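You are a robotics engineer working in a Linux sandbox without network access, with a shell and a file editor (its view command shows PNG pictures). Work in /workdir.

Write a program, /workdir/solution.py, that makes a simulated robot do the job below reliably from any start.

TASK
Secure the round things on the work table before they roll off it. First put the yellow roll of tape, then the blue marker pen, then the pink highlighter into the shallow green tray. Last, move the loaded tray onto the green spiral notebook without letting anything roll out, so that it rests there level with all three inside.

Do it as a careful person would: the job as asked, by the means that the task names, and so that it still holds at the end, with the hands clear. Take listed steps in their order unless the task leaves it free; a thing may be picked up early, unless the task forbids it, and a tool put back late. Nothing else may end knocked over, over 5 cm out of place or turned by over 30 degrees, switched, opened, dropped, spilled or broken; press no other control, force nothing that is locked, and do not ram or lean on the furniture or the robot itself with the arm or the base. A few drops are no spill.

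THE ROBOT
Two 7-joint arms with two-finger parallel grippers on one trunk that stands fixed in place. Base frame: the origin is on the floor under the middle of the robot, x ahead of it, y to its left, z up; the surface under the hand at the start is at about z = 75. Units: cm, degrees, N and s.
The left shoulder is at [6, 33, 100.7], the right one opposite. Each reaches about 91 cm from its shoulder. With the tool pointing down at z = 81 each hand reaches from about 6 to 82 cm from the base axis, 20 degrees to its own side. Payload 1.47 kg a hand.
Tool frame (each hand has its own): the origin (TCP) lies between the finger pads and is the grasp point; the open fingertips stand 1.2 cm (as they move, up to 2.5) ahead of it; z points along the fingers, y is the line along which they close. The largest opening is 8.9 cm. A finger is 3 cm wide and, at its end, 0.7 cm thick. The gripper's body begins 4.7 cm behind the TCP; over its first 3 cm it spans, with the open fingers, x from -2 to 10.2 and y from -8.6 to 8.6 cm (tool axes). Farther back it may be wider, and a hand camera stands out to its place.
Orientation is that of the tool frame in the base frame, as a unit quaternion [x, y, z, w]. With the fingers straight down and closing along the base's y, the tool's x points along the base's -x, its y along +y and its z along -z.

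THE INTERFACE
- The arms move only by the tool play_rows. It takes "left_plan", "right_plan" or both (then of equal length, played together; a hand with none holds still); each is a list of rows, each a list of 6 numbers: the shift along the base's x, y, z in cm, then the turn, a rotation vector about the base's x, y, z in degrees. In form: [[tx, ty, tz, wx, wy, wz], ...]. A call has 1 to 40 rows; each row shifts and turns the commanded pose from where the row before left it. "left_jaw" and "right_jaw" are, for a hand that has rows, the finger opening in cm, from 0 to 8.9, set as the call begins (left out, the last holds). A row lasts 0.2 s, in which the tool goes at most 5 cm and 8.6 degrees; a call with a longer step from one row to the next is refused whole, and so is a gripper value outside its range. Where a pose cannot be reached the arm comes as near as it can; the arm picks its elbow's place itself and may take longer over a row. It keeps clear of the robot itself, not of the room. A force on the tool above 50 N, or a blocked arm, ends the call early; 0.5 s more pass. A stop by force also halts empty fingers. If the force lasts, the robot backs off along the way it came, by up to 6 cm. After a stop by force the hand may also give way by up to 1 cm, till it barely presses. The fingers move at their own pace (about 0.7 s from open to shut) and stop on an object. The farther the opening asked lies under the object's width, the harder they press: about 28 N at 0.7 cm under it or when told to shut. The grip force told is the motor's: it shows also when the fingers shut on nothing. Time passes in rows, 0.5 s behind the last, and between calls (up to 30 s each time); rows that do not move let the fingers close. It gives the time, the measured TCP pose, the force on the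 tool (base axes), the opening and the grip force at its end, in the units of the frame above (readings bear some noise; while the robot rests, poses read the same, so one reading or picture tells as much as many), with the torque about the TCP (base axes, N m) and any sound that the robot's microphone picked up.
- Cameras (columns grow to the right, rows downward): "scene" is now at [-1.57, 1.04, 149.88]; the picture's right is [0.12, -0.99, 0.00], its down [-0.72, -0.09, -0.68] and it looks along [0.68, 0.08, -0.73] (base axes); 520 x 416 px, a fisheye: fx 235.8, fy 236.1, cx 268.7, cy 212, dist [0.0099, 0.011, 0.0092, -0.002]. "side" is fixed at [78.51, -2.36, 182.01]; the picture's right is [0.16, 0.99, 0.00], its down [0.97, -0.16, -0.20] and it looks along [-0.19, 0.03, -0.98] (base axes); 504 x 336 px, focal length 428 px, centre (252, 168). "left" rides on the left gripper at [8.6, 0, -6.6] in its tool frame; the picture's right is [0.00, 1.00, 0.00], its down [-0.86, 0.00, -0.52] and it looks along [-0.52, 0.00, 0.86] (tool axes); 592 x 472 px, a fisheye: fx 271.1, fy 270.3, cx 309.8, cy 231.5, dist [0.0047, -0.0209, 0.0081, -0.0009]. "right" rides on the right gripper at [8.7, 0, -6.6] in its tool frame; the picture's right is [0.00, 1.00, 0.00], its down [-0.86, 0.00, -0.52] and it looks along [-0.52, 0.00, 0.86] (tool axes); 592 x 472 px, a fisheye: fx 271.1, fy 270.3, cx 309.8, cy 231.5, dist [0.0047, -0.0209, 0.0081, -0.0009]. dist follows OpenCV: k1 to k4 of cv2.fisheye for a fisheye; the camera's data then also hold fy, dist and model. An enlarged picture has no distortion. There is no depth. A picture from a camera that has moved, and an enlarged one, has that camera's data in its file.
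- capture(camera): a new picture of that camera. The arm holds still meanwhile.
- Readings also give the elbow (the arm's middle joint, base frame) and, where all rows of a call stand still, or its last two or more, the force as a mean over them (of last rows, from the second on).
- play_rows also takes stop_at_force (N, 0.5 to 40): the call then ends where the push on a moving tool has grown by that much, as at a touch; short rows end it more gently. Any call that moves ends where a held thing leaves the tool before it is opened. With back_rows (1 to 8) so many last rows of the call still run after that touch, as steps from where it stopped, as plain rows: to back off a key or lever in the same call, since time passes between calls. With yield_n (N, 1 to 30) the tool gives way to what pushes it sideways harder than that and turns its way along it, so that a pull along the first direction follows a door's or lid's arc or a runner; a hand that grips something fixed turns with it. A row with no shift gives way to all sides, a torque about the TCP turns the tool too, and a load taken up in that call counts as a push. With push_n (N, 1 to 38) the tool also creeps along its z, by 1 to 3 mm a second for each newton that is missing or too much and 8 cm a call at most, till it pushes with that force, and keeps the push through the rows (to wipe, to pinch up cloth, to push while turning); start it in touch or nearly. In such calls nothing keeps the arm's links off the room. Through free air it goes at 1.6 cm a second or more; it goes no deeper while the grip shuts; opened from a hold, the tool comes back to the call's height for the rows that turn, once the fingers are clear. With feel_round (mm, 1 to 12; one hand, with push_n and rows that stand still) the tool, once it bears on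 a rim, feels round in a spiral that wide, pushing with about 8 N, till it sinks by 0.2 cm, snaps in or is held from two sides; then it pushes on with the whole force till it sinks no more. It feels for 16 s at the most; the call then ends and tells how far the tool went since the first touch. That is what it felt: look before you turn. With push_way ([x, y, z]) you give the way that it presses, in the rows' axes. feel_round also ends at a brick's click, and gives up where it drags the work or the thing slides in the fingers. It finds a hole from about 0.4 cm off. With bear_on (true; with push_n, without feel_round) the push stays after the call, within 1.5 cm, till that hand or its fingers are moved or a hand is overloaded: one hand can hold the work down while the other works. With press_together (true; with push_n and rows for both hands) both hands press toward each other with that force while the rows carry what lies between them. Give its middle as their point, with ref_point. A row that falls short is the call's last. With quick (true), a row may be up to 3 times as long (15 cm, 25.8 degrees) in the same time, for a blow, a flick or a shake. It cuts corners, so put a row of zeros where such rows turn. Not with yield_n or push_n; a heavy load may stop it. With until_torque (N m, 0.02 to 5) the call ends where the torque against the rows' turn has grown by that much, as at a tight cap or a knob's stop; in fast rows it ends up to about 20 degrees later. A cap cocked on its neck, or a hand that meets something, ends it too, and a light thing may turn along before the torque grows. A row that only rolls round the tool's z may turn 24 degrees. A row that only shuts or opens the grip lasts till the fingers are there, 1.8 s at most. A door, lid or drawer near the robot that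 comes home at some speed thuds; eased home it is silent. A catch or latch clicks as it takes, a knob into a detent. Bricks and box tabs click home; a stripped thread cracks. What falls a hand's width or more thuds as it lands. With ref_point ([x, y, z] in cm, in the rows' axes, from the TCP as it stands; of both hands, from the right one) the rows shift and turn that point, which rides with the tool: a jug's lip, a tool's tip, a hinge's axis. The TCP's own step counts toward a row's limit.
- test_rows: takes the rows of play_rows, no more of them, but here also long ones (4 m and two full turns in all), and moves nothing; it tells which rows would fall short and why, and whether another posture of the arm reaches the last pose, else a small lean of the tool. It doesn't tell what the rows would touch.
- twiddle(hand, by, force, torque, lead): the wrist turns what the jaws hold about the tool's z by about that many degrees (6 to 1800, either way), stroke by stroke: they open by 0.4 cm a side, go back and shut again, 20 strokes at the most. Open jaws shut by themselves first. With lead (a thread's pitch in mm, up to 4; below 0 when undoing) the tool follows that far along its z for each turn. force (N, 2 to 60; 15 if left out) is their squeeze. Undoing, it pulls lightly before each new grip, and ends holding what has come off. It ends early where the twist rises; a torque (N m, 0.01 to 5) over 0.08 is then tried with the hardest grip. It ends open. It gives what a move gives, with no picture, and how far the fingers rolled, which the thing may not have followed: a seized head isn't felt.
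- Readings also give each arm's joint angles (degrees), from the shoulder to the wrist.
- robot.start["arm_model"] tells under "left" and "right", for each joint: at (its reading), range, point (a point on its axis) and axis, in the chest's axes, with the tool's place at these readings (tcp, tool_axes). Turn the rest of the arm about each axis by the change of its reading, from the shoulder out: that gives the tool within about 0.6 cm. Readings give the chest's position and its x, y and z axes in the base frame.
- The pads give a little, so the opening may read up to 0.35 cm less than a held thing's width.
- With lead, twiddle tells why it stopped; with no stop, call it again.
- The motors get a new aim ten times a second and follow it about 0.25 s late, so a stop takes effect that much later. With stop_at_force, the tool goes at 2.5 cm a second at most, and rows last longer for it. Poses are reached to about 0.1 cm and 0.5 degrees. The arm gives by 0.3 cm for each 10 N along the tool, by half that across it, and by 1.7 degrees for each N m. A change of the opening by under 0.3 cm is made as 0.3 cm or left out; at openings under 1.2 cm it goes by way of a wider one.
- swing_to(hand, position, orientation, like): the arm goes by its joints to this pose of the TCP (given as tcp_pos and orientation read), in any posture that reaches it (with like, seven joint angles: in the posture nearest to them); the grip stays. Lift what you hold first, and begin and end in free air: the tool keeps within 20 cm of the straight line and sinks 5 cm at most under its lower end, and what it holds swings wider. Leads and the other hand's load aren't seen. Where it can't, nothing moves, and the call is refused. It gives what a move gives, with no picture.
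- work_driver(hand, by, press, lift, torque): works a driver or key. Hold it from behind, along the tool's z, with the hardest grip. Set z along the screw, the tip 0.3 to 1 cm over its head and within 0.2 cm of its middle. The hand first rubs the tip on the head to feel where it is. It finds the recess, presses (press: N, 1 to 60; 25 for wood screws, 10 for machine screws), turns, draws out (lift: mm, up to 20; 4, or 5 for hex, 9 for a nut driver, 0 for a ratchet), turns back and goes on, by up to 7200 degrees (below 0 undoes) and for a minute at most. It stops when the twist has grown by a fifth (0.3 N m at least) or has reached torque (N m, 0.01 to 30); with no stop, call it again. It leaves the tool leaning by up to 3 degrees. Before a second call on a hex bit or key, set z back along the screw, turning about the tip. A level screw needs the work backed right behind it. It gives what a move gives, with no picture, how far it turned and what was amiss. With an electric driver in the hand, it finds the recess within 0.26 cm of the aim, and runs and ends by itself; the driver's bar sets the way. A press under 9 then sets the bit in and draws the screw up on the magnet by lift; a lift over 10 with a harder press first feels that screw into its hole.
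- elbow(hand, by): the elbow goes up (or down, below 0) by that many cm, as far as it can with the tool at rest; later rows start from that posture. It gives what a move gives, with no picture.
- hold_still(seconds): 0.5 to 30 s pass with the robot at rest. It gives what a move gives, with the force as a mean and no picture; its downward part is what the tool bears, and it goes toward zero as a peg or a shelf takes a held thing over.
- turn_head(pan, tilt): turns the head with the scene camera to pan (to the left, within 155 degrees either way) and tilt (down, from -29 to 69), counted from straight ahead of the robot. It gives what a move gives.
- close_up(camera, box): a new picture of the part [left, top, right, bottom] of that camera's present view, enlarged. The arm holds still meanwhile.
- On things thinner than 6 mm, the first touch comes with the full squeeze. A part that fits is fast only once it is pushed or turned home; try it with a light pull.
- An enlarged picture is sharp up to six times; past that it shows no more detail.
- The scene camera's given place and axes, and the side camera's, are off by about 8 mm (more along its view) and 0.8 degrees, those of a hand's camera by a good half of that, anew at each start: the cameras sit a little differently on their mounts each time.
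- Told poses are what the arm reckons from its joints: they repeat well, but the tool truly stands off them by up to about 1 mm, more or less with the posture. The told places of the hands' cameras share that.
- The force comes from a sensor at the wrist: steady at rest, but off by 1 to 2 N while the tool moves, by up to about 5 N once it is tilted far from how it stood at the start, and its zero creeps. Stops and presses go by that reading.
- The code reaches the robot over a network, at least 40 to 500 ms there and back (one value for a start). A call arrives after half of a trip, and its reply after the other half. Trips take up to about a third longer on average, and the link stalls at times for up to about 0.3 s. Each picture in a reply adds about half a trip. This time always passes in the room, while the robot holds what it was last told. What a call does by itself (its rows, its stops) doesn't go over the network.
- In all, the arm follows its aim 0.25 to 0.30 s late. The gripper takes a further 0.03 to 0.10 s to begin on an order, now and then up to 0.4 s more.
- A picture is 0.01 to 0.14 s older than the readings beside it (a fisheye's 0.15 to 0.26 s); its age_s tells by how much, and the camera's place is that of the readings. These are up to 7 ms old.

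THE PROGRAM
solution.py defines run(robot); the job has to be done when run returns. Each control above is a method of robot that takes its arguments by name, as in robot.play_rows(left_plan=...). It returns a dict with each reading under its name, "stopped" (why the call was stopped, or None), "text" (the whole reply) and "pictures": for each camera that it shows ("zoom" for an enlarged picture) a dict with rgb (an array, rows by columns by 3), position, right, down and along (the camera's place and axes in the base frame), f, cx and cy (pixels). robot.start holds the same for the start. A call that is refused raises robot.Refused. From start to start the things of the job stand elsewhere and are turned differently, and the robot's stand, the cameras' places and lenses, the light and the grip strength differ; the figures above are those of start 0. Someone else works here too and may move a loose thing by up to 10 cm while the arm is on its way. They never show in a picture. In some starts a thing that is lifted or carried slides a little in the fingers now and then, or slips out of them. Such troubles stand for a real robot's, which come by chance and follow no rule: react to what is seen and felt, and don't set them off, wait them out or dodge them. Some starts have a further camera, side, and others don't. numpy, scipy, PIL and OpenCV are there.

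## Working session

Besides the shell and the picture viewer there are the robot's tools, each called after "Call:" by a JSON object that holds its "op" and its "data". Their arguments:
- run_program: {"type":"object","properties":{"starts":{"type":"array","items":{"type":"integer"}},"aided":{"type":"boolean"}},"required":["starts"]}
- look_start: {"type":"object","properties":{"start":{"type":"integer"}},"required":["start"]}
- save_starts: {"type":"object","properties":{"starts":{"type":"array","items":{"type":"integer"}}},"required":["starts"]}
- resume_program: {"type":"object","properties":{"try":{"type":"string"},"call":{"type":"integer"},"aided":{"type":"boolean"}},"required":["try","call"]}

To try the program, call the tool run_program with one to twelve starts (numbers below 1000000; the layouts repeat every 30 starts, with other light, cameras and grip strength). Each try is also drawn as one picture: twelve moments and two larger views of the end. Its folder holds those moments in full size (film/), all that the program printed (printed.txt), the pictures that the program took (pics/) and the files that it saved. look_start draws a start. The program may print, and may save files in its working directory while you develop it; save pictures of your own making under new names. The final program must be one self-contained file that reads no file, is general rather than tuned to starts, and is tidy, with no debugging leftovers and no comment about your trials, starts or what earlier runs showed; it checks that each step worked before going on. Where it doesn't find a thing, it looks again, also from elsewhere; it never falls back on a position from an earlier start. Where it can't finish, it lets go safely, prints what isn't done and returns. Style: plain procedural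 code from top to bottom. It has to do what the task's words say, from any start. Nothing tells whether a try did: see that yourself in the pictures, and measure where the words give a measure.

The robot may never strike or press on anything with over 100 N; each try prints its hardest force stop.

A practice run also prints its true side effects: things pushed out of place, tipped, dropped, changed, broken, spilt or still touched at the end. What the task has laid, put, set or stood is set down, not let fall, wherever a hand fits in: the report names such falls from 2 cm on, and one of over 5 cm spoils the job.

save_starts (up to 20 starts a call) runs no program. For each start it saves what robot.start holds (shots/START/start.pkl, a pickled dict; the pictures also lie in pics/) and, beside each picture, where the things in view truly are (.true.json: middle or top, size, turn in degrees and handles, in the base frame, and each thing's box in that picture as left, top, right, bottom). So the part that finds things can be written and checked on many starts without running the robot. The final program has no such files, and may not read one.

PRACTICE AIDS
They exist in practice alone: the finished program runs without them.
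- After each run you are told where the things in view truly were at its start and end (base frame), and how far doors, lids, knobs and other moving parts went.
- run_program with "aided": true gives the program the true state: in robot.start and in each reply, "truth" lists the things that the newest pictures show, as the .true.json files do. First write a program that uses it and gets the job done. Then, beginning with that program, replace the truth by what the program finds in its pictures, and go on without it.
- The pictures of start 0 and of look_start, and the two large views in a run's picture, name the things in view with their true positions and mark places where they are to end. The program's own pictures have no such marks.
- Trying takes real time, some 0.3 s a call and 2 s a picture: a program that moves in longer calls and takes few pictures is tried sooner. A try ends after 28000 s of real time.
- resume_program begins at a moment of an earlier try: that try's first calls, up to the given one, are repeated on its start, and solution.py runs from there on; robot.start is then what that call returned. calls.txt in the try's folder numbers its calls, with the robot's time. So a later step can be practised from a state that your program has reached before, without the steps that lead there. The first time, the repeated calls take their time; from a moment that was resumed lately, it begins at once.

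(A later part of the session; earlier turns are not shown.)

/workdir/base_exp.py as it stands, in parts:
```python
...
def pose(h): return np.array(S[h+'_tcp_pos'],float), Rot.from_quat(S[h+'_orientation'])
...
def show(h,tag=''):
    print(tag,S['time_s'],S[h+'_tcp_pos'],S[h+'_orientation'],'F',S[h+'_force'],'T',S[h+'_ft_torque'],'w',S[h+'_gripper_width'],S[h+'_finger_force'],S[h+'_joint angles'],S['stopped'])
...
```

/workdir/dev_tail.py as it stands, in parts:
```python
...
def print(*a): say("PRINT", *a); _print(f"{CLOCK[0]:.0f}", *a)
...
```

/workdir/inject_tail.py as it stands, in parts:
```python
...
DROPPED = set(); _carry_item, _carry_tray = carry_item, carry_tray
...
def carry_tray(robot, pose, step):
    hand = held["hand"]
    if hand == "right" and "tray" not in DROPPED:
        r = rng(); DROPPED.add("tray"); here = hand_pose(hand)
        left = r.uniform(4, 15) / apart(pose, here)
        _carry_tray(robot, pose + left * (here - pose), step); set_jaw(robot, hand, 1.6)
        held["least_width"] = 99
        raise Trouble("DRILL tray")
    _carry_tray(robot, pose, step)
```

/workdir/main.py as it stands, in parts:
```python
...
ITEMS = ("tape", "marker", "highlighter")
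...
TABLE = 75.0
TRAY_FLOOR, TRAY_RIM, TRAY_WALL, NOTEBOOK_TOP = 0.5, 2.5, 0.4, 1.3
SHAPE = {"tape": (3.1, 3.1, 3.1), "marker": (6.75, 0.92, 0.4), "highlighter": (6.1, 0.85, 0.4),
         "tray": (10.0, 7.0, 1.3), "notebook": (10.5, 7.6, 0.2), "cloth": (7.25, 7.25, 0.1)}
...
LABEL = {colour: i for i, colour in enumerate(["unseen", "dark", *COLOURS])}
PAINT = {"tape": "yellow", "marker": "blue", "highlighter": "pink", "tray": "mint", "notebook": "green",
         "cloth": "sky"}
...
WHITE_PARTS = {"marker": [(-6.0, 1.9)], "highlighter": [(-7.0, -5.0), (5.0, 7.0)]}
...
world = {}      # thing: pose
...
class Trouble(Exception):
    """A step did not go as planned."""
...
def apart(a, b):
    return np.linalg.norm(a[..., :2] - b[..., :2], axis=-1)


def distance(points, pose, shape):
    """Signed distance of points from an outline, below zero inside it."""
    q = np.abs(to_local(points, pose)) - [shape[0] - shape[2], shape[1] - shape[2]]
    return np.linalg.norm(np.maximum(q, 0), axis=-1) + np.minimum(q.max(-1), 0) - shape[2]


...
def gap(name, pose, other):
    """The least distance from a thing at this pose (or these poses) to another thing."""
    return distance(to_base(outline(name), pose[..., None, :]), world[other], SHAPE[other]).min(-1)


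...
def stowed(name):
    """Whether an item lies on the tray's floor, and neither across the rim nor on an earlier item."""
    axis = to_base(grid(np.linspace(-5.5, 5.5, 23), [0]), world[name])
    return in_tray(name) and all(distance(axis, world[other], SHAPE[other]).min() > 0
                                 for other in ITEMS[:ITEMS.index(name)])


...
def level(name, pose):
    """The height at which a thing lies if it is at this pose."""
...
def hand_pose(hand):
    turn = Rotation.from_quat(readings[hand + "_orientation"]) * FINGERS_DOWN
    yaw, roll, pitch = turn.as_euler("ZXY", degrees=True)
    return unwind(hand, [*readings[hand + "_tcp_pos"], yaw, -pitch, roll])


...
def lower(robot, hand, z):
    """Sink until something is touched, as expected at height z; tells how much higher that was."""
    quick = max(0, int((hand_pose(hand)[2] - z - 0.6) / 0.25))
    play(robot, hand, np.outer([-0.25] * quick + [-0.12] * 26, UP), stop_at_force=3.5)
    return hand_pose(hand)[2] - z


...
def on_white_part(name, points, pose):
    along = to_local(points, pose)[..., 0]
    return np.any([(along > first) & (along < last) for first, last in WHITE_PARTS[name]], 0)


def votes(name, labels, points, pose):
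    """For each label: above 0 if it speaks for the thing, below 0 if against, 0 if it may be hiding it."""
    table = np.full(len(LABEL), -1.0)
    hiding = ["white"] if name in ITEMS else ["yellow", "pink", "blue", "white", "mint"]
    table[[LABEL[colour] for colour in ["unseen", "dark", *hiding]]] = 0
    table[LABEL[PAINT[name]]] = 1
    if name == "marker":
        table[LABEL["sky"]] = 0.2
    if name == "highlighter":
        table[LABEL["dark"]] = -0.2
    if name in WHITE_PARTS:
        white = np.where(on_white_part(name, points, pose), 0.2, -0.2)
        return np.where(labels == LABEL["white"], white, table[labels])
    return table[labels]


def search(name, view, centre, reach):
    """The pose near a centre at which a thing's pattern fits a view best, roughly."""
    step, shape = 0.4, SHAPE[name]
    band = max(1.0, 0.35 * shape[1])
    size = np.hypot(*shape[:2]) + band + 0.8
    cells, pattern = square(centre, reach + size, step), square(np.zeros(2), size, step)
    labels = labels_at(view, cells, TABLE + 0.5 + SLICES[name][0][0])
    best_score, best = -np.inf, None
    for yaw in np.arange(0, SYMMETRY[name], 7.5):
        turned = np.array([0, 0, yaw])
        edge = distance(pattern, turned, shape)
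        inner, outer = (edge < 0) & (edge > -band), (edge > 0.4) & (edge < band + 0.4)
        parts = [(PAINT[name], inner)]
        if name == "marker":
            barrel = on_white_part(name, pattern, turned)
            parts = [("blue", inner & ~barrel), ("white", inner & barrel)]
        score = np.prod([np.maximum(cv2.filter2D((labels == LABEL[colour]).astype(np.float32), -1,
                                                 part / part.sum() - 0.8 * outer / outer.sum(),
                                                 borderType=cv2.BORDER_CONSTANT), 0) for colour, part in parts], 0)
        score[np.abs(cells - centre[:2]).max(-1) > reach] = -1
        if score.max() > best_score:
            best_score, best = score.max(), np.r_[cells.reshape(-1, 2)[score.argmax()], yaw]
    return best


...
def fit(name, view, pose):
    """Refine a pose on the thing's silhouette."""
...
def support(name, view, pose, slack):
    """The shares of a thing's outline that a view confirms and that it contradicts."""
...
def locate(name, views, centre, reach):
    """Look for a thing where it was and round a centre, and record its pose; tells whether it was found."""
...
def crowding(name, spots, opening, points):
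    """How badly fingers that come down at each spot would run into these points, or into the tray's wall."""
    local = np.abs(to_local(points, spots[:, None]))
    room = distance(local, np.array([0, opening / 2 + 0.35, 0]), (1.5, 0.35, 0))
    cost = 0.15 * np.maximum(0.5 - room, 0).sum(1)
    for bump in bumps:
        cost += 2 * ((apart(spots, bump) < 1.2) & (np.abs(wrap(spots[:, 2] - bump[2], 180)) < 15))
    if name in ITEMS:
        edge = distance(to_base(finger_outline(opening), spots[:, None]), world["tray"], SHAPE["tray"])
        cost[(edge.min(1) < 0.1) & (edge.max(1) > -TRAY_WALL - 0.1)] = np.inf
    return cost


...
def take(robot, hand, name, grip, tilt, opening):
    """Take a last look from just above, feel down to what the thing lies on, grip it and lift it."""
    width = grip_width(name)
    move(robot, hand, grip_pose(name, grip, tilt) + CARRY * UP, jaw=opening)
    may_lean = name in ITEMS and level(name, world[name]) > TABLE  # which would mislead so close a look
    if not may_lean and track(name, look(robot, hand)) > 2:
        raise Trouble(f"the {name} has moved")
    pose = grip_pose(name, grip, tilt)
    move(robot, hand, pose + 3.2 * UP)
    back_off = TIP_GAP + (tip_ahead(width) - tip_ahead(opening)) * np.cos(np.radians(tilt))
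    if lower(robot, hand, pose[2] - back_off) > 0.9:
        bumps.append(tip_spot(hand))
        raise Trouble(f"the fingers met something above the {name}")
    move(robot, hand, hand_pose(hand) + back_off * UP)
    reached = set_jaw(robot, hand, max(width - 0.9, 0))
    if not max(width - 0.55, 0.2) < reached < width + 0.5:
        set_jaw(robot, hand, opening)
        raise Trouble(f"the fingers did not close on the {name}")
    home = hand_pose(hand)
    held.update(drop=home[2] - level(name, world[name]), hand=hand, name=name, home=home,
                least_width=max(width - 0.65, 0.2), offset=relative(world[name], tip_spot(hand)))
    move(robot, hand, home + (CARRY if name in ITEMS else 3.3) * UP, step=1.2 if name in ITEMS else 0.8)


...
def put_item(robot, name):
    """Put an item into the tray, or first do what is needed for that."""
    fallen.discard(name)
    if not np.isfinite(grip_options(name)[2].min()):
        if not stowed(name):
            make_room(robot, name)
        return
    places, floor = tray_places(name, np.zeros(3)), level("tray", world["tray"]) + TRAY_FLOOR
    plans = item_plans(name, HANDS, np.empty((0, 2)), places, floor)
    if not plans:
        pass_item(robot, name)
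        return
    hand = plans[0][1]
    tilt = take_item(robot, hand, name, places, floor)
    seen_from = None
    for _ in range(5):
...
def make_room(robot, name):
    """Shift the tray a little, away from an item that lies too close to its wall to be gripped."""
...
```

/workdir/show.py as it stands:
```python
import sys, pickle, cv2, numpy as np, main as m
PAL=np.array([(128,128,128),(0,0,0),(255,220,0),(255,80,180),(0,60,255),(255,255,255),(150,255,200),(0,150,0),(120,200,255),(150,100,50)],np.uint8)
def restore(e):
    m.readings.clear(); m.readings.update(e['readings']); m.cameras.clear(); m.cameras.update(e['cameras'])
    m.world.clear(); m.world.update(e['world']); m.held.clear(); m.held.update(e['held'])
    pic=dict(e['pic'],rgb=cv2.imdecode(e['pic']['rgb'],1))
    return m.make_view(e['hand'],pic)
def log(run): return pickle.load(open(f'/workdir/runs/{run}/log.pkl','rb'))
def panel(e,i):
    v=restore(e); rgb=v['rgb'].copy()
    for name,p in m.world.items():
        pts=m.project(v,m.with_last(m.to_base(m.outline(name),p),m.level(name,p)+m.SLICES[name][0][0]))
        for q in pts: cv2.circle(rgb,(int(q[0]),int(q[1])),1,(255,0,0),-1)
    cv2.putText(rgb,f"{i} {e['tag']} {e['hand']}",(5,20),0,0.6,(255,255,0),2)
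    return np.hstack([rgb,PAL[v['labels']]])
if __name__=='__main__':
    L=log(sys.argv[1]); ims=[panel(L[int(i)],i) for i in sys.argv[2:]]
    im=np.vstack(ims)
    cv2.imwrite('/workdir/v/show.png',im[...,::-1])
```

Call:
{"op": "run_program", "data": {"starts": [10,13,7,15], "aided": true}}

```text
start 10: the program ran to its end; ended at 501 s after 253 calls; force stops 0; side effects: none; picture: runs/017_start10/film.png
truly, at the start (base frame, cm): insulating tape middle [39.5, 28.1, 75.9], turned 113.0 degrees; small tray top [42.3, 7.4, 75.4], turned 177.0 degrees; marker pen middle [45.5, 19.5, 75.9], turned -11.0 degrees; highlighter middle [44.4, -24.4, 75.8], turned 161.0 degrees; small tray middle [42.3, 7.4, 76.2], turned 177.0 degrees; notebook middle [73.8, -45.3, 75.6], turned -172.0 degrees; screen cloth middle [66.7, -13.8, 75.1], its own corners [[72.2, -4.3, 75.1], [58.2, -8.3, 75.1], [61.5, -22.4, 75.1], [75.4, -18.5, 75.1]], 100% lying open; blue phone middle [65.0, 10.0, 75.4], turned 4.0 degrees; gadget drawer middle [48.7, -15.5, 62.3], slid to 0.0 (shut 0.0, open 32.8); table phone plug middle [67.5, 23.5, 75.3], turned -87.0 degrees; white charger middle [68.0, 32.8, 76.3], turned -95.0 degrees; lamp head middle [85.5, -11.6, 100.7], turned to -0.4 degrees (shut -20.0, open 50.0); table wide usb plug middle [72.5, 32.4, 76.4], turned -95.0 degrees; empty cable box middle [77.8, -0.2, 76.3], turned -176.0 degrees
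truly, at the end (base frame, cm): insulating tape middle [75.5, -39.8, 77.6], turned 18.0 degrees; small tray top [73.5, -45.8, 76.7], turned 100.0 degrees; marker pen middle [69.8, -46.4, 77.5], turned -71.0 degrees; highlighter middle [76.9, -48.2, 77.5], turned 130.0 degrees; small tray middle [73.5, -45.8, 77.5], turned 100.0 degrees; notebook middle [73.8, -45.3, 75.6], turned -172.0 degrees; power bank middle [66.8, 45.3, 76.5], turned -100.0 degrees; white charger middle [68.0, 32.8, 76.3], turned -95.0 degrees; sponge middle [64.0, 66.0, 76.6]; table wide usb plug middle [72.5, 32.4, 76.4], turned -95.0 degrees; fan rotor middle [87.0, 50.0, 90.0], turned to 0.0 degrees (shut 0.0, open 360.0); table phone plug middle [67.5, 23.5, 75.3], turned -87.0 degrees
truly, parts that move: gadget drawer slides from 0 (shut) to 328 (open) mm: 0 at the start, 0 to 0 on the way, 0 at the end; lamp head turns from -20 (shut) to 50 (open) degrees: -0.4 at the start, -0.4 to -0.4 on the way, -0.4 at the end; table socket switch turns from -5 (shut) to 5 (open) degrees: 5 at the start, 5 to 5 on the way, 5 at the end; blue phone power key slides from 0 (shut) to 1 (open) mm: -0 at the start, -0 to -0 on the way, -0 at the end; power bank button slides from 0 (shut) to 1 (open) mm: -0 at the start, -0 to -0 on the way, -0 at the end; stationery drawer slides from 0 (shut) to 328 (open) mm: 0 at the start, 0 to 0 on the way, 0 at the end; lamp button slides from 0 (shut) to 2 (open) mm: -0 at the start, -0 to -0 on the way, -0 at the end; fan rotor turns from 0 (shut) to 360 (open) degrees: 0 at the start, 0 to 0 on the way, 0 at the end
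51 Looking again: DRILL tape.
130 Looking again: DRILL marker.
219 Looking again: DRILL highlighter.
377 Looking again: DRILL tray.
408 Looking again: the fingers met something above the tray.
437 Looking again: the fingers met something above the tray.
501 Done: the tray rests on the notebook with the tape, the marker and the highlighter in it.
{'far': (1.1, 'tape', 1), 'near': (4.01, 'tray', 54)} {'left': array([ 0.12, -0.09,  0.15]), 'right': array([ 0.21, -0.03,  0.18])}

start 13: the program ran to its end; ended at 630 s after 271 calls; force stops 0; side effects: marker on the floor; picture: runs/017_start13/film.png
truly, at the start (base frame, cm): insulating tape middle [57.3, 33.4, 75.9], turned 119.0 degrees; small tray top [53.7, -2.1, 75.4], turned -124.0 degrees; marker pen middle [65.0, 25.7, 75.9], turned -88.0 degrees; highlighter middle [53.0, -27.5, 75.8], turned 132.0 degrees; small tray middle [53.7, -2.1, 76.2], turned -124.0 degrees; notebook middle [71.3, -37.6, 75.6], turned -15.0 degrees; blue phone middle [75.0, 15.0, 75.4], turned 4.0 degrees; table phone plug middle [77.5, 28.5, 75.3], turned -87.0 degrees; white charger middle [78.0, 37.8, 76.3], turned -95.0 degrees
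truly, at the end (base frame, cm): insulating tape middle [51.3, 4.4, 76.3], turned 8.0 degrees; small tray top [51.2, -1.7, 75.4], turned -126.0 degrees; marker pen middle [-6.0, -59.6, 0.8], turned 140.0 degrees; highlighter middle [53.0, -27.5, 75.8], turned 132.0 degrees; small tray middle [51.2, -1.7, 76.2], turned -126.0 degrees; notebook middle [71.3, -37.6, 75.6], turned -15.0 degrees; power bank middle [76.8, 50.3, 76.5], turned -100.0 degrees; white charger middle [78.0, 37.8, 76.3], turned -95.0 degrees
truly, parts that move: lamp head turns from -20 (shut) to 50 (open) degrees: -0.4 at the start, -0.4 to -0.4 on the way, -0.4 at the end; gadget drawer slides from 0 (shut) to 328 (open) mm: 0 at the start, 0 to 0 on the way, 0 at the end; blue phone power key slides from 0 (shut) to 1 (open) mm: -0 at the start, -0 to -0 on the way, -0 at the end; stationery drawer slides from 0 (shut) to 328 (open) mm: 0 at the start, 0 to 0 on the way, 0 at the end; power bank button slides from 0 (shut) to 1 (open) mm: -0 at the start, -0 to -0 on the way, -0 at the end; lamp button slides from 0 (shut) to 2 (open) mm: -0 at the start, -0 to -0 on the way, -0 at the end
55 Looking again: the tape slipped out of the fingers.
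110 Looking again: DRILL tape.
211 Looking again: DRILL marker.
274 Looking again: the tray slipped out of the fingers.
310 Looking again: the marker is not where it was.
352 Looking again: the fingers met something above the marker.
393 Looking again: the fingers met something above the marker.
429 Looking again: the marker is not where it was.
466 Looking again: the marker is not where it was.
502 Looking again: the marker is not where it was.
537 Looking again: the marker is not where it was.
580 Looking again: the fingers met something above the marker.
622 Looking again: the fingers met something above the marker.
630 Not done: the marker into the tray, the highlighter into the tray, the tray onto the notebook
{'far': (108.84, 'marker', 31), 'near': (108.8, 'marker', 63)} {'left': array([ 0.24, -0.12, -0.63]), 'right': array([ 0.15,  0.03, -0.51])}

start 7: the program ran to its end; ended at 451 s after 236 calls; force stops 0; side effects: none; picture: runs/017_start7/film.png
truly, at the start (base frame, cm): insulating tape middle [49.1, 21.3, 75.9], turned -153.0 degrees; small tray top [61.1, 0.8, 75.4], turned -132.0 degrees; marker pen middle [60.0, 31.8, 75.9], turned -156.0 degrees; highlighter middle [56.8, -20.2, 75.8], turned 91.0 degrees; small tray middle [61.1, 0.8, 76.2], turned -132.0 degrees; notebook middle [84.0, -26.9, 75.6], turned 114.0 degrees; gadget drawer middle [63.7, -5.5, 62.3], slid to 0.0 (shut 0.0, open 32.8)
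truly, at the end (base frame, cm): insulating tape middle [78.5, -26.1, 77.6], turned 124.0 degrees; small tray top [83.6, -26.4, 76.7], turned -155.0 degrees; marker pen middle [84.1, -28.3, 77.5], turned -140.0 degrees; highlighter middle [85.1, -22.7, 77.5], turned 57.0 degrees; small tray middle [83.6, -26.4, 77.5], turned -155.0 degrees; notebook middle [84.0, -26.9, 75.6], turned 114.0 degrees
truly, parts that move: gadget drawer slides from 0 (shut) to 328 (open) mm: 0 at the start, 0 to 0 on the way, 0 at the end; lamp button slides from 0 (shut) to 2 (open) mm: -0 at the start, -0 to -0 on the way, -0 at the end; lamp head turns from -20 (shut) to 50 (open) degrees: -0.4 at the start, -0.4 to -0.4 on the way, -0.4 at the end; blue phone power key slides from 0 (shut) to 1 (open) mm: -0 at the start, -0 to -0 on the way, -0 at the end; power bank button slides from 0 (shut) to 1 (open) mm: -0 at the start, -0 to -0 on the way, -0 at the end; stationery drawer slides from 0 (shut) to 328 (open) mm: 0 at the start, 0 to 0 on the way, 0 at the end
50 Looking again: DRILL tape.
128 Looking again: DRILL marker.
217 Looking again: DRILL highlighter.
364 Looking again: DRILL tray.
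393 Looking again: the fingers met something above the tray.
451 Done: the tray rests on the notebook with the tape, the marker and the highlighter in it.
{'far': (0.82, 'notebook', 48), 'near': (0.85, 'tray', 42)} {'left': array([ 0.12, -0.21, -0.69]), 'right': array([-1.08, -0.18,  0.6 ])}

start 15: the program ran to its end; ended at 558 s after 283 calls; force stops 0; side effects: small tray was let fall 2 cm into its place; picture: runs/017_start15/film.png
truly, at the start (base frame, cm): insulating tape middle [63.1, 15.1, 75.9], turned -161.0 degrees; small tray top [65.4, -2.6, 75.4], turned -74.0 degrees; marker pen middle [52.1, 26.6, 75.9], turned 11.0 degrees; highlighter middle [47.1, -4.4, 75.8], turned 110.0 degrees; small tray middle [65.4, -2.6, 76.2], turned -74.0 degrees; notebook middle [83.2, -35.4, 75.6], turned 175.0 degrees; screen cloth middle [81.7, -3.8, 75.1], its own corners [[87.2, 5.7, 75.1], [73.2, 1.7, 75.1], [76.5, -12.4, 75.1], [90.4, -8.5, 75.1]], 100% lying open; gadget drawer middle [63.7, -5.5, 62.3], slid to 0.0 (shut 0.0, open 32.8)
truly, at the end (base frame, cm): insulating tape middle [61.2, -4.2, 77.4], turned -85.0 degrees; small tray top [60.4, -8.6, 76.7], turned -74.0 degrees; marker pen middle [66.2, -7.2, 76.7], turned -74.0 degrees; highlighter middle [57.0, -3.1, 75.8], turned 106.0 degrees; small tray middle [60.6, -8.6, 77.5], turned -74.0 degrees; notebook middle [83.2, -35.4, 75.6], turned 175.0 degrees
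truly, parts that move: gadget drawer slides from 0 (shut) to 328 (open) mm: 0 at the start, 0 to 0 on the way, 0 at the end; lamp head turns from -20 (shut) to 50 (open) degrees: -0.4 at the start, -0.4 to -0.4 on the way, -0.4 at the end; blue phone power key slides from 0 (shut) to 1 (open) mm: -0 at the start, -0 to -0 on the way, -0 at the end; lamp button slides from 0 (shut) to 2 (open) mm: -0 at the start, -0 to -0 on the way, -0 at the end; power bank button slides from 0 (shut) to 1 (open) mm: -0 at the start, -0 to -0 on the way, -0 at the end; stationery drawer slides from 0 (shut) to 328 (open) mm: 0 at the start, 0 to 0 on the way, 0 at the end
53 Looking again: DRILL tape.
139 Looking again: DRILL marker.
231 Looking again: DRILL highlighter.
279 Looking again: the fingers met something above the tray.
332 Looking again: the tray slipped out of the fingers.
393 Looking again: DRILL tray.
421 Looking again: cannot see the highlighter.
443 Looking again: cannot see the highlighter.
464 Looking again: cannot see the highlighter.
486 Looking again: cannot see the highlighter.
508 Looking again: cannot see the highlighter.
529 Looking again: cannot see the highlighter.
551 Looking again: cannot see the highlighter.
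558 Not done: the highlighter into the tray, the tray onto the notebook
{'far': (0.47, 'tray', 14), 'near': (0.37, 'marker', 37)} {'left': array([ 0.15, -0.3 , -0.09]), 'right': array([-0.36, -0.27,  0.27])}
```

```bash
cd /workdir && f(){ awk -v a=$2 -v b=$3 '$1>=a && $1<=b' runs/$1/detail.txt | grep -v "locate \($4\)" | grep -v "survey\|SURVEY\|support" | cut -c1-125; echo; }; f 017_start13 211 352 'tape\|highl\|noteb\|cloth'; f 017_start15 231 400 'tape\|marker\|noteb\|cloth'; f 017_start10 377 440 'tape\|marker\|highl\|cloth'
```

```text
211 PRINT Looking again: DRILL marker.
223   locate tray True [54.   -2.24 56.05] err [ 0.3  -0.14  0.05]
223   locate marker True [ 45.13  -3.51 252.13] err [-0.27  0.69 -0.87]
236 view 20 look_over tray right
236   locate tray True [53.65 -2.11 55.67] err [-0.05 -0.01 -0.33]
236   locate marker True [ 44.92  -4.49 252.36] err [-0.48 -0.29 -0.64]
236 PUT_ITEM marker
236 MAKE_ROOM marker
243   locate tray True [54.03 -2.24 56.17] err [ 0.33 -0.14  0.17]
243   locate marker True [ 45.12  -3.52 252.19] err [-0.28  0.68 -0.81]
255 view 23 look_over tray right
255   locate tray True [53.73 -2.17 55.52] err [ 0.03 -0.07 -0.48]
255 TAKE right tray [ 0.  -6.8  0. ] 0 1.7999999999999998
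259 view 24 take tray right
259   locate tray True [53.76 -2.24 55.06] err [ 0.06 -0.14 -0.94]
266   lower right -0.08 [59.34 -6.12 77.91 54.62 -0.16 -0.31] 1.76
274 STOPPED stopped in row 8 (right hand): the held thing left the tool; the commanded pose is now the measured 
274 PRINT Looking again: the tray slipped out of the fingers.
285   locate tray True [51.05 -1.56 53.7 ] err [-0.15  0.14 -0.3 ]
285   locate marker True [ 72.25  16.03 274.35] err [ 78.25  75.63 -45.65]
297 view 27 look_over tray right
297   locate tray True [51.14 -1.82 53.99] err [-0.06 -0.12 -0.01]
297 PUT_ITEM marker
306 view 28 look_over marker left
306   locate marker True [ 72.03  16.14 274.08] err [ 78.03  75.74 -45.92]
306 TAKE left marker [0. 0. 0.] 0 2.64
310 view 29 take marker left
310   locate marker False [ 72.03  16.14 274.08] err 
310 PRINT Looking again: the marker is not where it was.
321   locate tray True [51.06 -1.58 53.77] err [-0.14  0.12 -0.23]
321   locate marker True [ 72.23  16.08 274.39] err [ 78.23  75.68 -45.61]
334 view 32 look_over tray right
334   locate tray True [51.12 -1.75 53.99] err [-0.08 -0.05 -0.01]
334 PUT_ITEM marker
342 view 33 look_over marker left
342   locate marker True [ 72.05  16.12 274.17] err [ 78.05  75.72 -45.83]
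342 TAKE left marker [0. 0. 0.] 0 2.64
346 view 34 take marker left
346   locate marker True [ 72.11  15.51 274.53] err [ 78.11  75.11 -45.47]
352   lower left 1.04 [ 72.16  15.5   78.51 -85.54   0.09   0.24] 2.69
352 PRINT Looking again: the fingers met something above the marker.

231 PRINT Looking again: DRILL highlighter.
242   locate tray True [ 65.71  -2.81 106.17] err [ 0.31 -0.21  1.17]
242   locate highlighter True [ 57.35  -3.22 106.11] err [ 0.35 -0.02  0.11]
252 view 23 look_over tray right
252   locate tray True [ 65.72  -2.51 105.78] err [0.32 0.09 0.78]
252 PUT_ITEM highlighter
252 MAKE_ROOM highlighter
258   locate tray True [ 65.73  -2.87 106.21] err [ 0.33 -0.27  1.21]
258   locate highlighter True [ 57.4   -3.25 106.18] err [ 0.4  -0.05  0.18]
269 view 26 look_over tray right
269   locate tray True [ 65.63  -2.6  105.73] err [0.23 0.   0.73]
269 TAKE right tray [-6.   6.8  0. ] 0 1.7999999999999998
274 view 27 take tray right
274   locate tray True [ 65.32  -2.35 105.77] err [-0.08  0.25  0.77]
279   lower right 1.04 [ 60.36 -10.03  79.03 105.85  -0.09  -0.07] 1.85
279 PRINT Looking again: the fingers met something above the tray.
289   locate tray True [ 65.7   -2.86 106.14] err [ 0.3  -0.26  1.14]
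289   locate highlighter True [ 57.34  -3.25 106.78] err [ 0.34 -0.15  0.78]
300 view 30 look_over tray right
300   locate tray True [ 65.68  -2.55 105.77] err [0.28 0.05 0.77]
300 PUT_ITEM highlighter
300 MAKE_ROOM highlighter
306   locate tray True [ 65.73  -2.86 106.21] err [ 0.33 -0.26  1.21]
306   locate highlighter True [ 57.33  -3.16 106.65] err [ 0.33 -0.06  0.65]
315 view 33 look_over tray right
315   locate tray True [ 65.57  -2.56 105.87] err [0.17 0.04 0.87]
315 TAKE right tray [-7.   6.8  0. ] 0 1.7999999999999998
320 view 34 take tray right
320   locate tray True [ 65.33  -2.35 105.66] err [-0.07  0.25  0.66]
327   lower right -0.08 [ 60.69 -10.93  77.91 105.69  -0.04  -0.32] 1.75
332 STOPPED stopped in row 7 (right hand): the held thing left the tool; the commanded pose is now the measured 
332 PRINT Looking again: the tray slipped out of the fingers.
343   locate tray True [ 65.56  -2.94 106.67] err [ 0.26 -0.24  0.67]
343   locate highlighter True [ 57.28  -3.24 106.56] err [ 0.28 -0.14  0.56]
354 view 37 look_over tray right
354   locate tray True [ 65.58  -2.74 106.23] err [ 0.28 -0.04  0.23]
354 PUT_ITEM highlighter
354 MAKE_ROOM highlighter
360   locate tray True [ 65.57  -2.95 106.8 ] err [ 0.27 -0.25  0.8 ]
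360   locate highlighter True [ 57.28  -3.14 106.61] err [ 0.28 -0.04  0.61]
372 view 40 look_over tray right
372   locate tray True [ 65.55  -2.58 106.19] err [0.25 0.12 0.19]
372 TAKE right tray [-7.   6.8  0. ] 0 1.7999999999999998
377 view 41 take tray right
377   locate tray True [ 65.24  -2.53 106.29] err [-0.06  0.17  0.29]
383   lower right -0.05 [ 60.75 -11.19  77.94 106.26   0.16  -0.02] 1.78
393 PRINT Looking again: DRILL tray.

377 PRINT Looking again: DRILL tray.
387   locate notebook True [ 73.6  -45.99  99.4 ] err [-0.2  -0.69  1.4 ]
387   locate tray True [ 67.57 -33.07 -63.56] err [ 0.37 -0.47  0.44]
398 view 40 look_over tray right
398   locate tray True [ 67.41 -33.04 -63.8 ] err [ 0.21 -0.44  0.2 ]
398   locate notebook True [ 73.53 -45.97  99.19] err [-0.27 -0.67  1.19]
398 MOVE_TRAY
398 view 41 look_over tray right
398   locate tray True [ 67.37 -33.03 -63.86] err [ 0.17 -0.43  0.14]
398 TAKE right tray [0.  6.8 0. ] 0 1.7999999999999998
403 view 42 take tray right
403   locate tray True [ 66.74 -33.11 -68.93] err [-0.46 -0.51 -4.93]
408   lower right 2.31 [ 73.15 -30.67  80.95 -68.81   0.06  -0.09] 1.76
408 PRINT Looking again: the fingers met something above the tray.
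416   locate notebook True [ 73.58 -46.01  99.48] err [-0.22 -0.71  1.48]
416   locate tray True [ 67.57 -33.1  -63.58] err [ 0.47 -0.5   0.42]
427 view 45 look_over tray right
427   locate tray True [ 67.35 -33.02 -63.84] err [ 0.25 -0.42  0.16]
427   locate notebook True [ 73.46 -45.94  99.29] err [-0.34 -0.64  1.29]
427 MOVE_TRAY
427 view 46 look_over tray right
427   locate tray True [ 67.35 -33.04 -63.87] err [ 0.25 -0.44  0.13]
427 TAKE right tray [-1.   6.8  0. ] 0 1.7999999999999998
433 view 47 take tray right
433   locate tray True [ 66.59 -33.28 -69.54] err [-0.51 -0.68 -5.54]
437   lower right 2.35 [ 72.67 -29.95  80.99 -69.64   0.07  -0.09] 1.81
437 PRINT Looking again: the fingers met something above the tray.
```

```bash
cd /workdir && python3 - <<'EOF'
s=open('main.py').read()
def rep(a,b,n=1):
    global s
    assert s.count(a)==n,(s.count(a),a)
    s=s.replace(a,b)
a=s.index('def votes('); b=s.index('def search(')
s=s[:a]+'''def votes(name, labels, points, pose):
    """For each label: above 0 if it speaks for the thing, below 0 if against, 0 if it may be hiding it."""
    table = np.full(len(LABEL), -1.0)
    hiding = ["white"] if name in ITEMS else ["yellow", "pink", "blue", "white", "mint"]
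    table[[LABEL[colour] for colour in ["unseen", "dark", *hiding]]] = 0
    table[LABEL[PAINT[name]]] = 1
    weights = table[labels]
    if name in WHITE_PARTS:
        pale = on_white_part(name, points, pose)
        weights = np.where(labels == LABEL["white"], np.where(pale, 0.2, -0.2), weights)
        if name == "marker":
            weights[labels == LABEL["sky"]] = 0.2
            weights[pale & np.isin(labels, [LABEL["blue"], LABEL["dark"]])] = -0.5
        else:
            weights[labels == LABEL["dark"]] = -0.2
    return weights


'''+s[b:]
rep('''        cost[(edge.min(1) < 0.1) & (edge.max(1) > -TRAY_WALL - 0.1)] = np.inf
''','''        at_wall = (edge.min(1) < 0.1) & (edge.max(1) > -TRAY_WALL - 0.1)
        on_rim = np.abs(distance(spots, world["tray"], SHAPE["tray"]) + TRAY_WALL / 2) < 0.4
        cost[at_wall] += np.where(on_rim, 2, np.inf)[at_wall]  # beside the wall, they would clamp it with the item
''')
rep('''    may_lean = name in ITEMS and level(name, world[name]) > TABLE  # which would mislead so close a look
''','''    may_lean = level(name, world[name]) > TABLE  # which would mislead so close a look
''')
rep('''    if lower(robot, hand, pose[2] - back_off) > 0.9:
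''','''    if lower(robot, hand, pose[2] - back_off) > (1.3 if may_lean else 0.9):
''')
rep('''        if not stowed(name):
            make_room(robot, name)
        return
''','''        if gap(name, world[name], "tray") > -1:
            make_room(robot, name)
        elif not stowed(name):
            raise Trouble(f"there is no room for the fingers round the {name}")
        return
''')
open('main.py','w').write(s)
t=open('inject_tail.py').read().replace('''if hand == "right" and "tray" not in DROPPED:''','''if hand == "right" and "tray" not in DROPPED and apart(pose, hand_pose(hand)) > 16:''')
open('inject_tail.py','w').write(t)
EOF
awk 'length>120{print FILENAME": "FNR": "length}' main.py; cat main.py dev_tail.py inject_tail.py > solution.py
python3 - <<'EOF'
import show, numpy as np, main as m
np.set_printoptions(precision=2, suppress=True)
L=show.log('017_start13')
for i in (25,26,28,30,31):
    v=show.restore(L[i]); p=m.fit('marker',v,np.array([72.2,16.0,274.3])); print(i,p,np.array(m.support('marker',v,p,0.15)), m.locate('marker',[v],np.array([60,0]),62))
EOF
python3 regress.py marker '014_start24' '015_start2*' '017_start7'
```

```text
25 [ 72.13  15.93 275.1 ] [0.46 0.36] False
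26 [ 72.02  13.38 276.  ] [0.53 0.33] False
28 [ 72.01  16.12 274.39] [0.16 0.59] False
30 [ 72.11  15.95 275.09] [0.4  0.41] False
31 [ 71.98  13.28 275.71] [0.51 0.35] False
('marker', 'survey') 23 mean [0.18 0.28 0.87 0.91 0.03] max [0.43 1.   4.7  0.98 0.08] min r 0.83
('marker', 'look_over') 26 mean [0.1  0.16 0.53 0.96 0.02] max [0.45 0.34 0.95 0.98 0.07] min r 0.92
('marker', 'take') 5 mean [0.16 0.17 0.68 0.95 0.05] max [0.26 0.23 1.02 0.97 0.09] min r 0.91
```

Call:
{"op": "run_program", "data": {"starts": [13,15,20,26], "aided": true}}

```text
start 13: the program ran to its end; ended at 532 s after 242 calls; force stops 0; side effects: none; picture: runs/018_start13/film.png
truly, at the start (base frame, cm): insulating tape middle [57.3, 33.4, 75.9], turned 119.0 degrees; small tray top [53.7, -2.1, 75.4], turned -124.0 degrees; marker pen middle [65.0, 25.7, 75.9], turned -88.0 degrees; highlighter middle [53.0, -27.5, 75.8], turned 132.0 degrees; small tray middle [53.7, -2.1, 76.2], turned -124.0 degrees; notebook middle [71.3, -37.6, 75.6], turned -15.0 degrees; blue phone middle [75.0, 15.0, 75.4], turned 4.0 degrees; table phone plug middle [77.5, 28.5, 75.3], turned -87.0 degrees; white charger middle [78.0, 37.8, 76.3], turned -95.0 degrees
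truly, at the end (base frame, cm): insulating tape middle [73.3, -44.6, 77.6], turned 81.0 degrees; small tray top [71.6, -37.5, 76.7], turned -105.0 degrees; marker pen middle [70.4, -37.1, 77.5], turned -115.0 degrees; highlighter middle [75.7, -35.2, 77.5], turned -129.0 degrees; small tray middle [71.6, -37.5, 77.5], turned -105.0 degrees; notebook middle [71.3, -37.6, 75.6], turned -15.0 degrees; power bank middle [76.8, 50.3, 76.5], turned -100.0 degrees; white charger middle [78.0, 37.8, 76.3], turned -95.0 degrees
truly, parts that move: lamp head turns from -20 (shut) to 50 (open) degrees: -0.4 at the start, -0.4 to -0.4 on the way, -0.4 at the end; gadget drawer slides from 0 (shut) to 328 (open) mm: 0 at the start, 0 to 0 on the way, 0 at the end; blue phone power key slides from 0 (shut) to 1 (open) mm: -0 at the start, -0 to -0 on the way, -0 at the end; stationery drawer slides from 0 (shut) to 328 (open) mm: 0 at the start, 0 to 0 on the way, 0 at the end; power bank button slides from 0 (shut) to 1 (open) mm: -0 at the start, -0 to -0 on the way, -0 at the end; lamp button slides from 0 (shut) to 2 (open) mm: -0 at the start, -0 to -0 on the way, -0 at the end
40 Looking again: the tape has moved.
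88 Looking again: the tape slipped out of the fingers.
141 Looking again: DRILL tape.
199 Looking again: DRILL marker.
290 Looking again: DRILL highlighter.
450 Looking again: the tray slipped out of the fingers.
532 Done: the tray rests on the notebook with the tape, the marker and the highlighter in it.
{'far': (0.96, 'notebook', 52), 'near': (0.46, 'marker', 24)} {'left': array([ 0.24, -0.15, -0.66]), 'right': array([ 0.15,  0.  , -0.51])}

start 15: the program ran to its end; ended at 534 s after 256 calls; force stops 0; side effects: none; picture: runs/018_start15/film.png
truly, at the start (base frame, cm): insulating tape middle [63.1, 15.1, 75.9], turned -161.0 degrees; small tray top [65.4, -2.6, 75.4], turned -74.0 degrees; marker pen middle [52.1, 26.6, 75.9], turned 11.0 degrees; highlighter middle [47.1, -4.4, 75.8], turned 110.0 degrees; small tray middle [65.4, -2.6, 76.2], turned -74.0 degrees; notebook middle [83.2, -35.4, 75.6], turned 175.0 degrees; screen cloth middle [81.7, -3.8, 75.1], its own corners [[87.2, 5.7, 75.1], [73.2, 1.7, 75.1], [76.5, -12.4, 75.1], [90.4, -8.5, 75.1]], 100% lying open; gadget drawer middle [63.7, -5.5, 62.3], slid to 0.0 (shut 0.0, open 32.8)
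truly, at the end (base frame, cm): insulating tape middle [81.7, -29.8, 77.6], turned -173.0 degrees; small tray top [83.1, -35.5, 76.7], turned -93.0 degrees; marker pen middle [85.1, -35.4, 77.5], turned -100.0 degrees; highlighter middle [80.1, -38.0, 77.5], turned 57.0 degrees; small tray middle [83.1, -35.5, 77.5], turned -93.0 degrees; notebook middle [83.2, -35.4, 75.6], turned 175.0 degrees
truly, parts that move: gadget drawer slides from 0 (shut) to 328 (open) mm: 0 at the start, 0 to 0 on the way, 0 at the end; lamp head turns from -20 (shut) to 50 (open) degrees: -0.4 at the start, -0.4 to -0.4 on the way, -0.4 at the end; blue phone power key slides from 0 (shut) to 1 (open) mm: -0 at the start, -0 to -0 on the way, -0 at the end; lamp button slides from 0 (shut) to 2 (open) mm: -0 at the start, -0 to -0 on the way, -0 at the end; power bank button slides from 0 (shut) to 1 (open) mm: -0 at the start, -0 to -0 on the way, -0 at the end; stationery drawer slides from 0 (shut) to 328 (open) mm: 0 at the start, 0 to 0 on the way, 0 at the end
54 Looking again: DRILL tape.
139 Looking again: DRILL marker.
231 Looking again: DRILL highlighter.
469 Looking again: DRILL tray.
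534 Done: the tray rests on the notebook with the tape, the marker and the highlighter in it.
{'far': (0.55, 'tray', 44), 'near': (0.41, 'highlighter', 37)} {'left': array([ 0.15, -0.3 , -0.09]), 'right': array([-0.36, -0.24,  0.3 ])}

start 20: the program ran to its end; ended at 501 s after 256 calls; force stops 0; side effects: none; picture: runs/018_start20/film.png
truly, at the start (base frame, cm): insulating tape middle [63.8, 22.3, 75.9], turned -176.0 degrees; small tray top [56.8, 2.9, 75.4], turned -166.0 degrees; marker pen middle [56.6, 27.0, 75.9], turned -86.0 degrees; highlighter middle [47.1, -12.0, 75.8], turned 24.0 degrees; small tray middle [56.8, 2.9, 76.2], turned -166.0 degrees; notebook middle [77.0, -35.6, 75.6], turned 101.0 degrees; gadget drawer middle [58.7, -5.5, 62.3], slid to 0.0 (shut 0.0, open 32.8); blue phone middle [75.0, 20.0, 75.4], turned 4.0 degrees; screen cloth middle [76.7, -3.8, 75.1], its own corners [[82.2, 5.7, 75.1], [68.2, 1.7, 75.1], [71.5, -12.4, 75.1], [85.4, -8.5, 75.1]], 100% lying open; table phone plug middle [77.5, 33.5, 75.3], turned -87.0 degrees
truly, at the end (base frame, cm): insulating tape middle [70.7, -32.8, 77.6], turned 34.0 degrees; small tray top [76.9, -35.1, 76.7], turned -168.0 degrees; marker pen middle [79.7, -32.4, 77.5], turned 39.0 degrees; highlighter middle [77.9, -31.7, 77.5], turned 39.0 degrees; small tray middle [76.9, -35.1, 77.5], turned -168.0 degrees; notebook middle [77.0, -35.6, 75.6], turned 101.0 degrees; power bank middle [76.8, 55.3, 76.5], turned -100.0 degrees; white charger middle [78.0, 42.8, 76.3], turned -95.0 degrees
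truly, parts that move: gadget drawer slides from 0 (shut) to 328 (open) mm: 0 at the start, 0 to 0 on the way, 0 at the end; power bank button slides from 0 (shut) to 1 (open) mm: -0 at the start, -0 to -0 on the way, -0 at the end; blue phone power key slides from 0 (shut) to 1 (open) mm: -0 at the start, -0 to -0 on the way, -0 at the end; lamp button slides from 0 (shut) to 2 (open) mm: -0 at the start, -0 to -0 on the way, -0 at the end; lamp head turns from -20 (shut) to 50 (open) degrees: -0.4 at the start, -0.4 to -0.4 on the way, -0.4 at the end; stationery drawer slides from 0 (shut) to 328 (open) mm: 0 at the start, 0 to 0 on the way, 0 at the end
48 Looking again: DRILL tape.
138 Looking again: DRILL marker.
219 Looking again: DRILL highlighter.
444 Looking again: DRILL tray.
501 Done: the tray rests on the notebook with the tape, the marker and the highlighter in it.
{'far': (0.83, 'tape', 6), 'near': (0.58, 'tape', 39)} {'left': array([-0.66, -0.09,  1.23]), 'right': array([-0.03, -0.63,  0.06])}

start 26: the program ran to its end; ended at 440 s after 216 calls; force stops 0; side effects: marker pen was let fall 3 cm into its place; picture: runs/018_start26/film.png
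truly, at the start (base frame, cm): insulating tape middle [55.5, 41.5, 75.9], turned 69.0 degrees; small tray top [53.1, 4.0, 75.4], turned -26.0 degrees; marker pen middle [47.4, 24.4, 75.9], turned -95.0 degrees; highlighter middle [42.9, -17.2, 75.8], turned -94.0 degrees; small tray middle [53.1, 4.0, 76.2], turned -26.0 degrees; notebook middle [66.9, -23.4, 75.6], turned -63.0 degrees; blue phone middle [75.0, 25.0, 75.4], turned 4.0 degrees; gadget drawer middle [58.7, -0.5, 62.3], slid to 0.0 (shut 0.0, open 32.8); screen cloth middle [76.7, 1.2, 75.1], its own corners [[82.2, 10.7, 75.1], [68.2, 6.7, 75.1], [71.5, -7.4, 75.1], [85.4, -3.5, 75.1]], 100% lying open; table phone plug middle [77.5, 38.5, 75.3], turned -87.0 degrees
truly, at the end (base frame, cm): insulating tape middle [61.2, -23.3, 77.6], turned 66.0 degrees; small tray top [66.9, -23.7, 76.7], turned 28.0 degrees; marker pen middle [66.3, -25.3, 77.7], turned 27.0 degrees; highlighter middle [68.2, -19.5, 77.5], turned 54.0 degrees; small tray middle [66.9, -23.7, 77.5], turned 28.0 degrees; notebook middle [66.9, -23.4, 75.6], turned -63.0 degrees; white charger middle [78.0, 47.8, 76.3], turned -95.0 degrees; table phone plug middle [77.5, 38.5, 75.3], turned -87.0 degrees
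truly, parts that move: gadget drawer slides from 0 (shut) to 328 (open) mm: 0 at the start, 0 to 0 on the way, 0 at the end; blue phone power key slides from 0 (shut) to 1 (open) mm: -0 at the start, -0 to -0 on the way, -0 at the end; stationery drawer slides from 0 (shut) to 328 (open) mm: 0 at the start, 0 to 0 on the way, 0 at the end; lamp button slides from 0 (shut) to 2 (open) mm: -0 at the start, -0 to -0 on the way, -0 at the end; lamp head turns from -20 (shut) to 50 (open) degrees: -0.4 at the start, -0.4 to -0.4 on the way, -0.4 at the end
54 Looking again: DRILL tape.
146 Looking again: DRILL marker.
177 Looking again: the fingers met something above the marker.
226 Looking again: DRILL highlighter.
379 Looking again: DRILL tray.
440 Done: the tray rests on the notebook with the tape, the marker and the highlighter in it.
{'far': (0.48, 'notebook', 43), 'near': (0.47, 'highlighter', 35)} {'left': array([-1.14,  0.3 ,  0.78]), 'right': array([-0.87, -0.09,  0.51])}
```

```bash
cd /workdir && cp main.py solution.py
```

```text
(no output)
```

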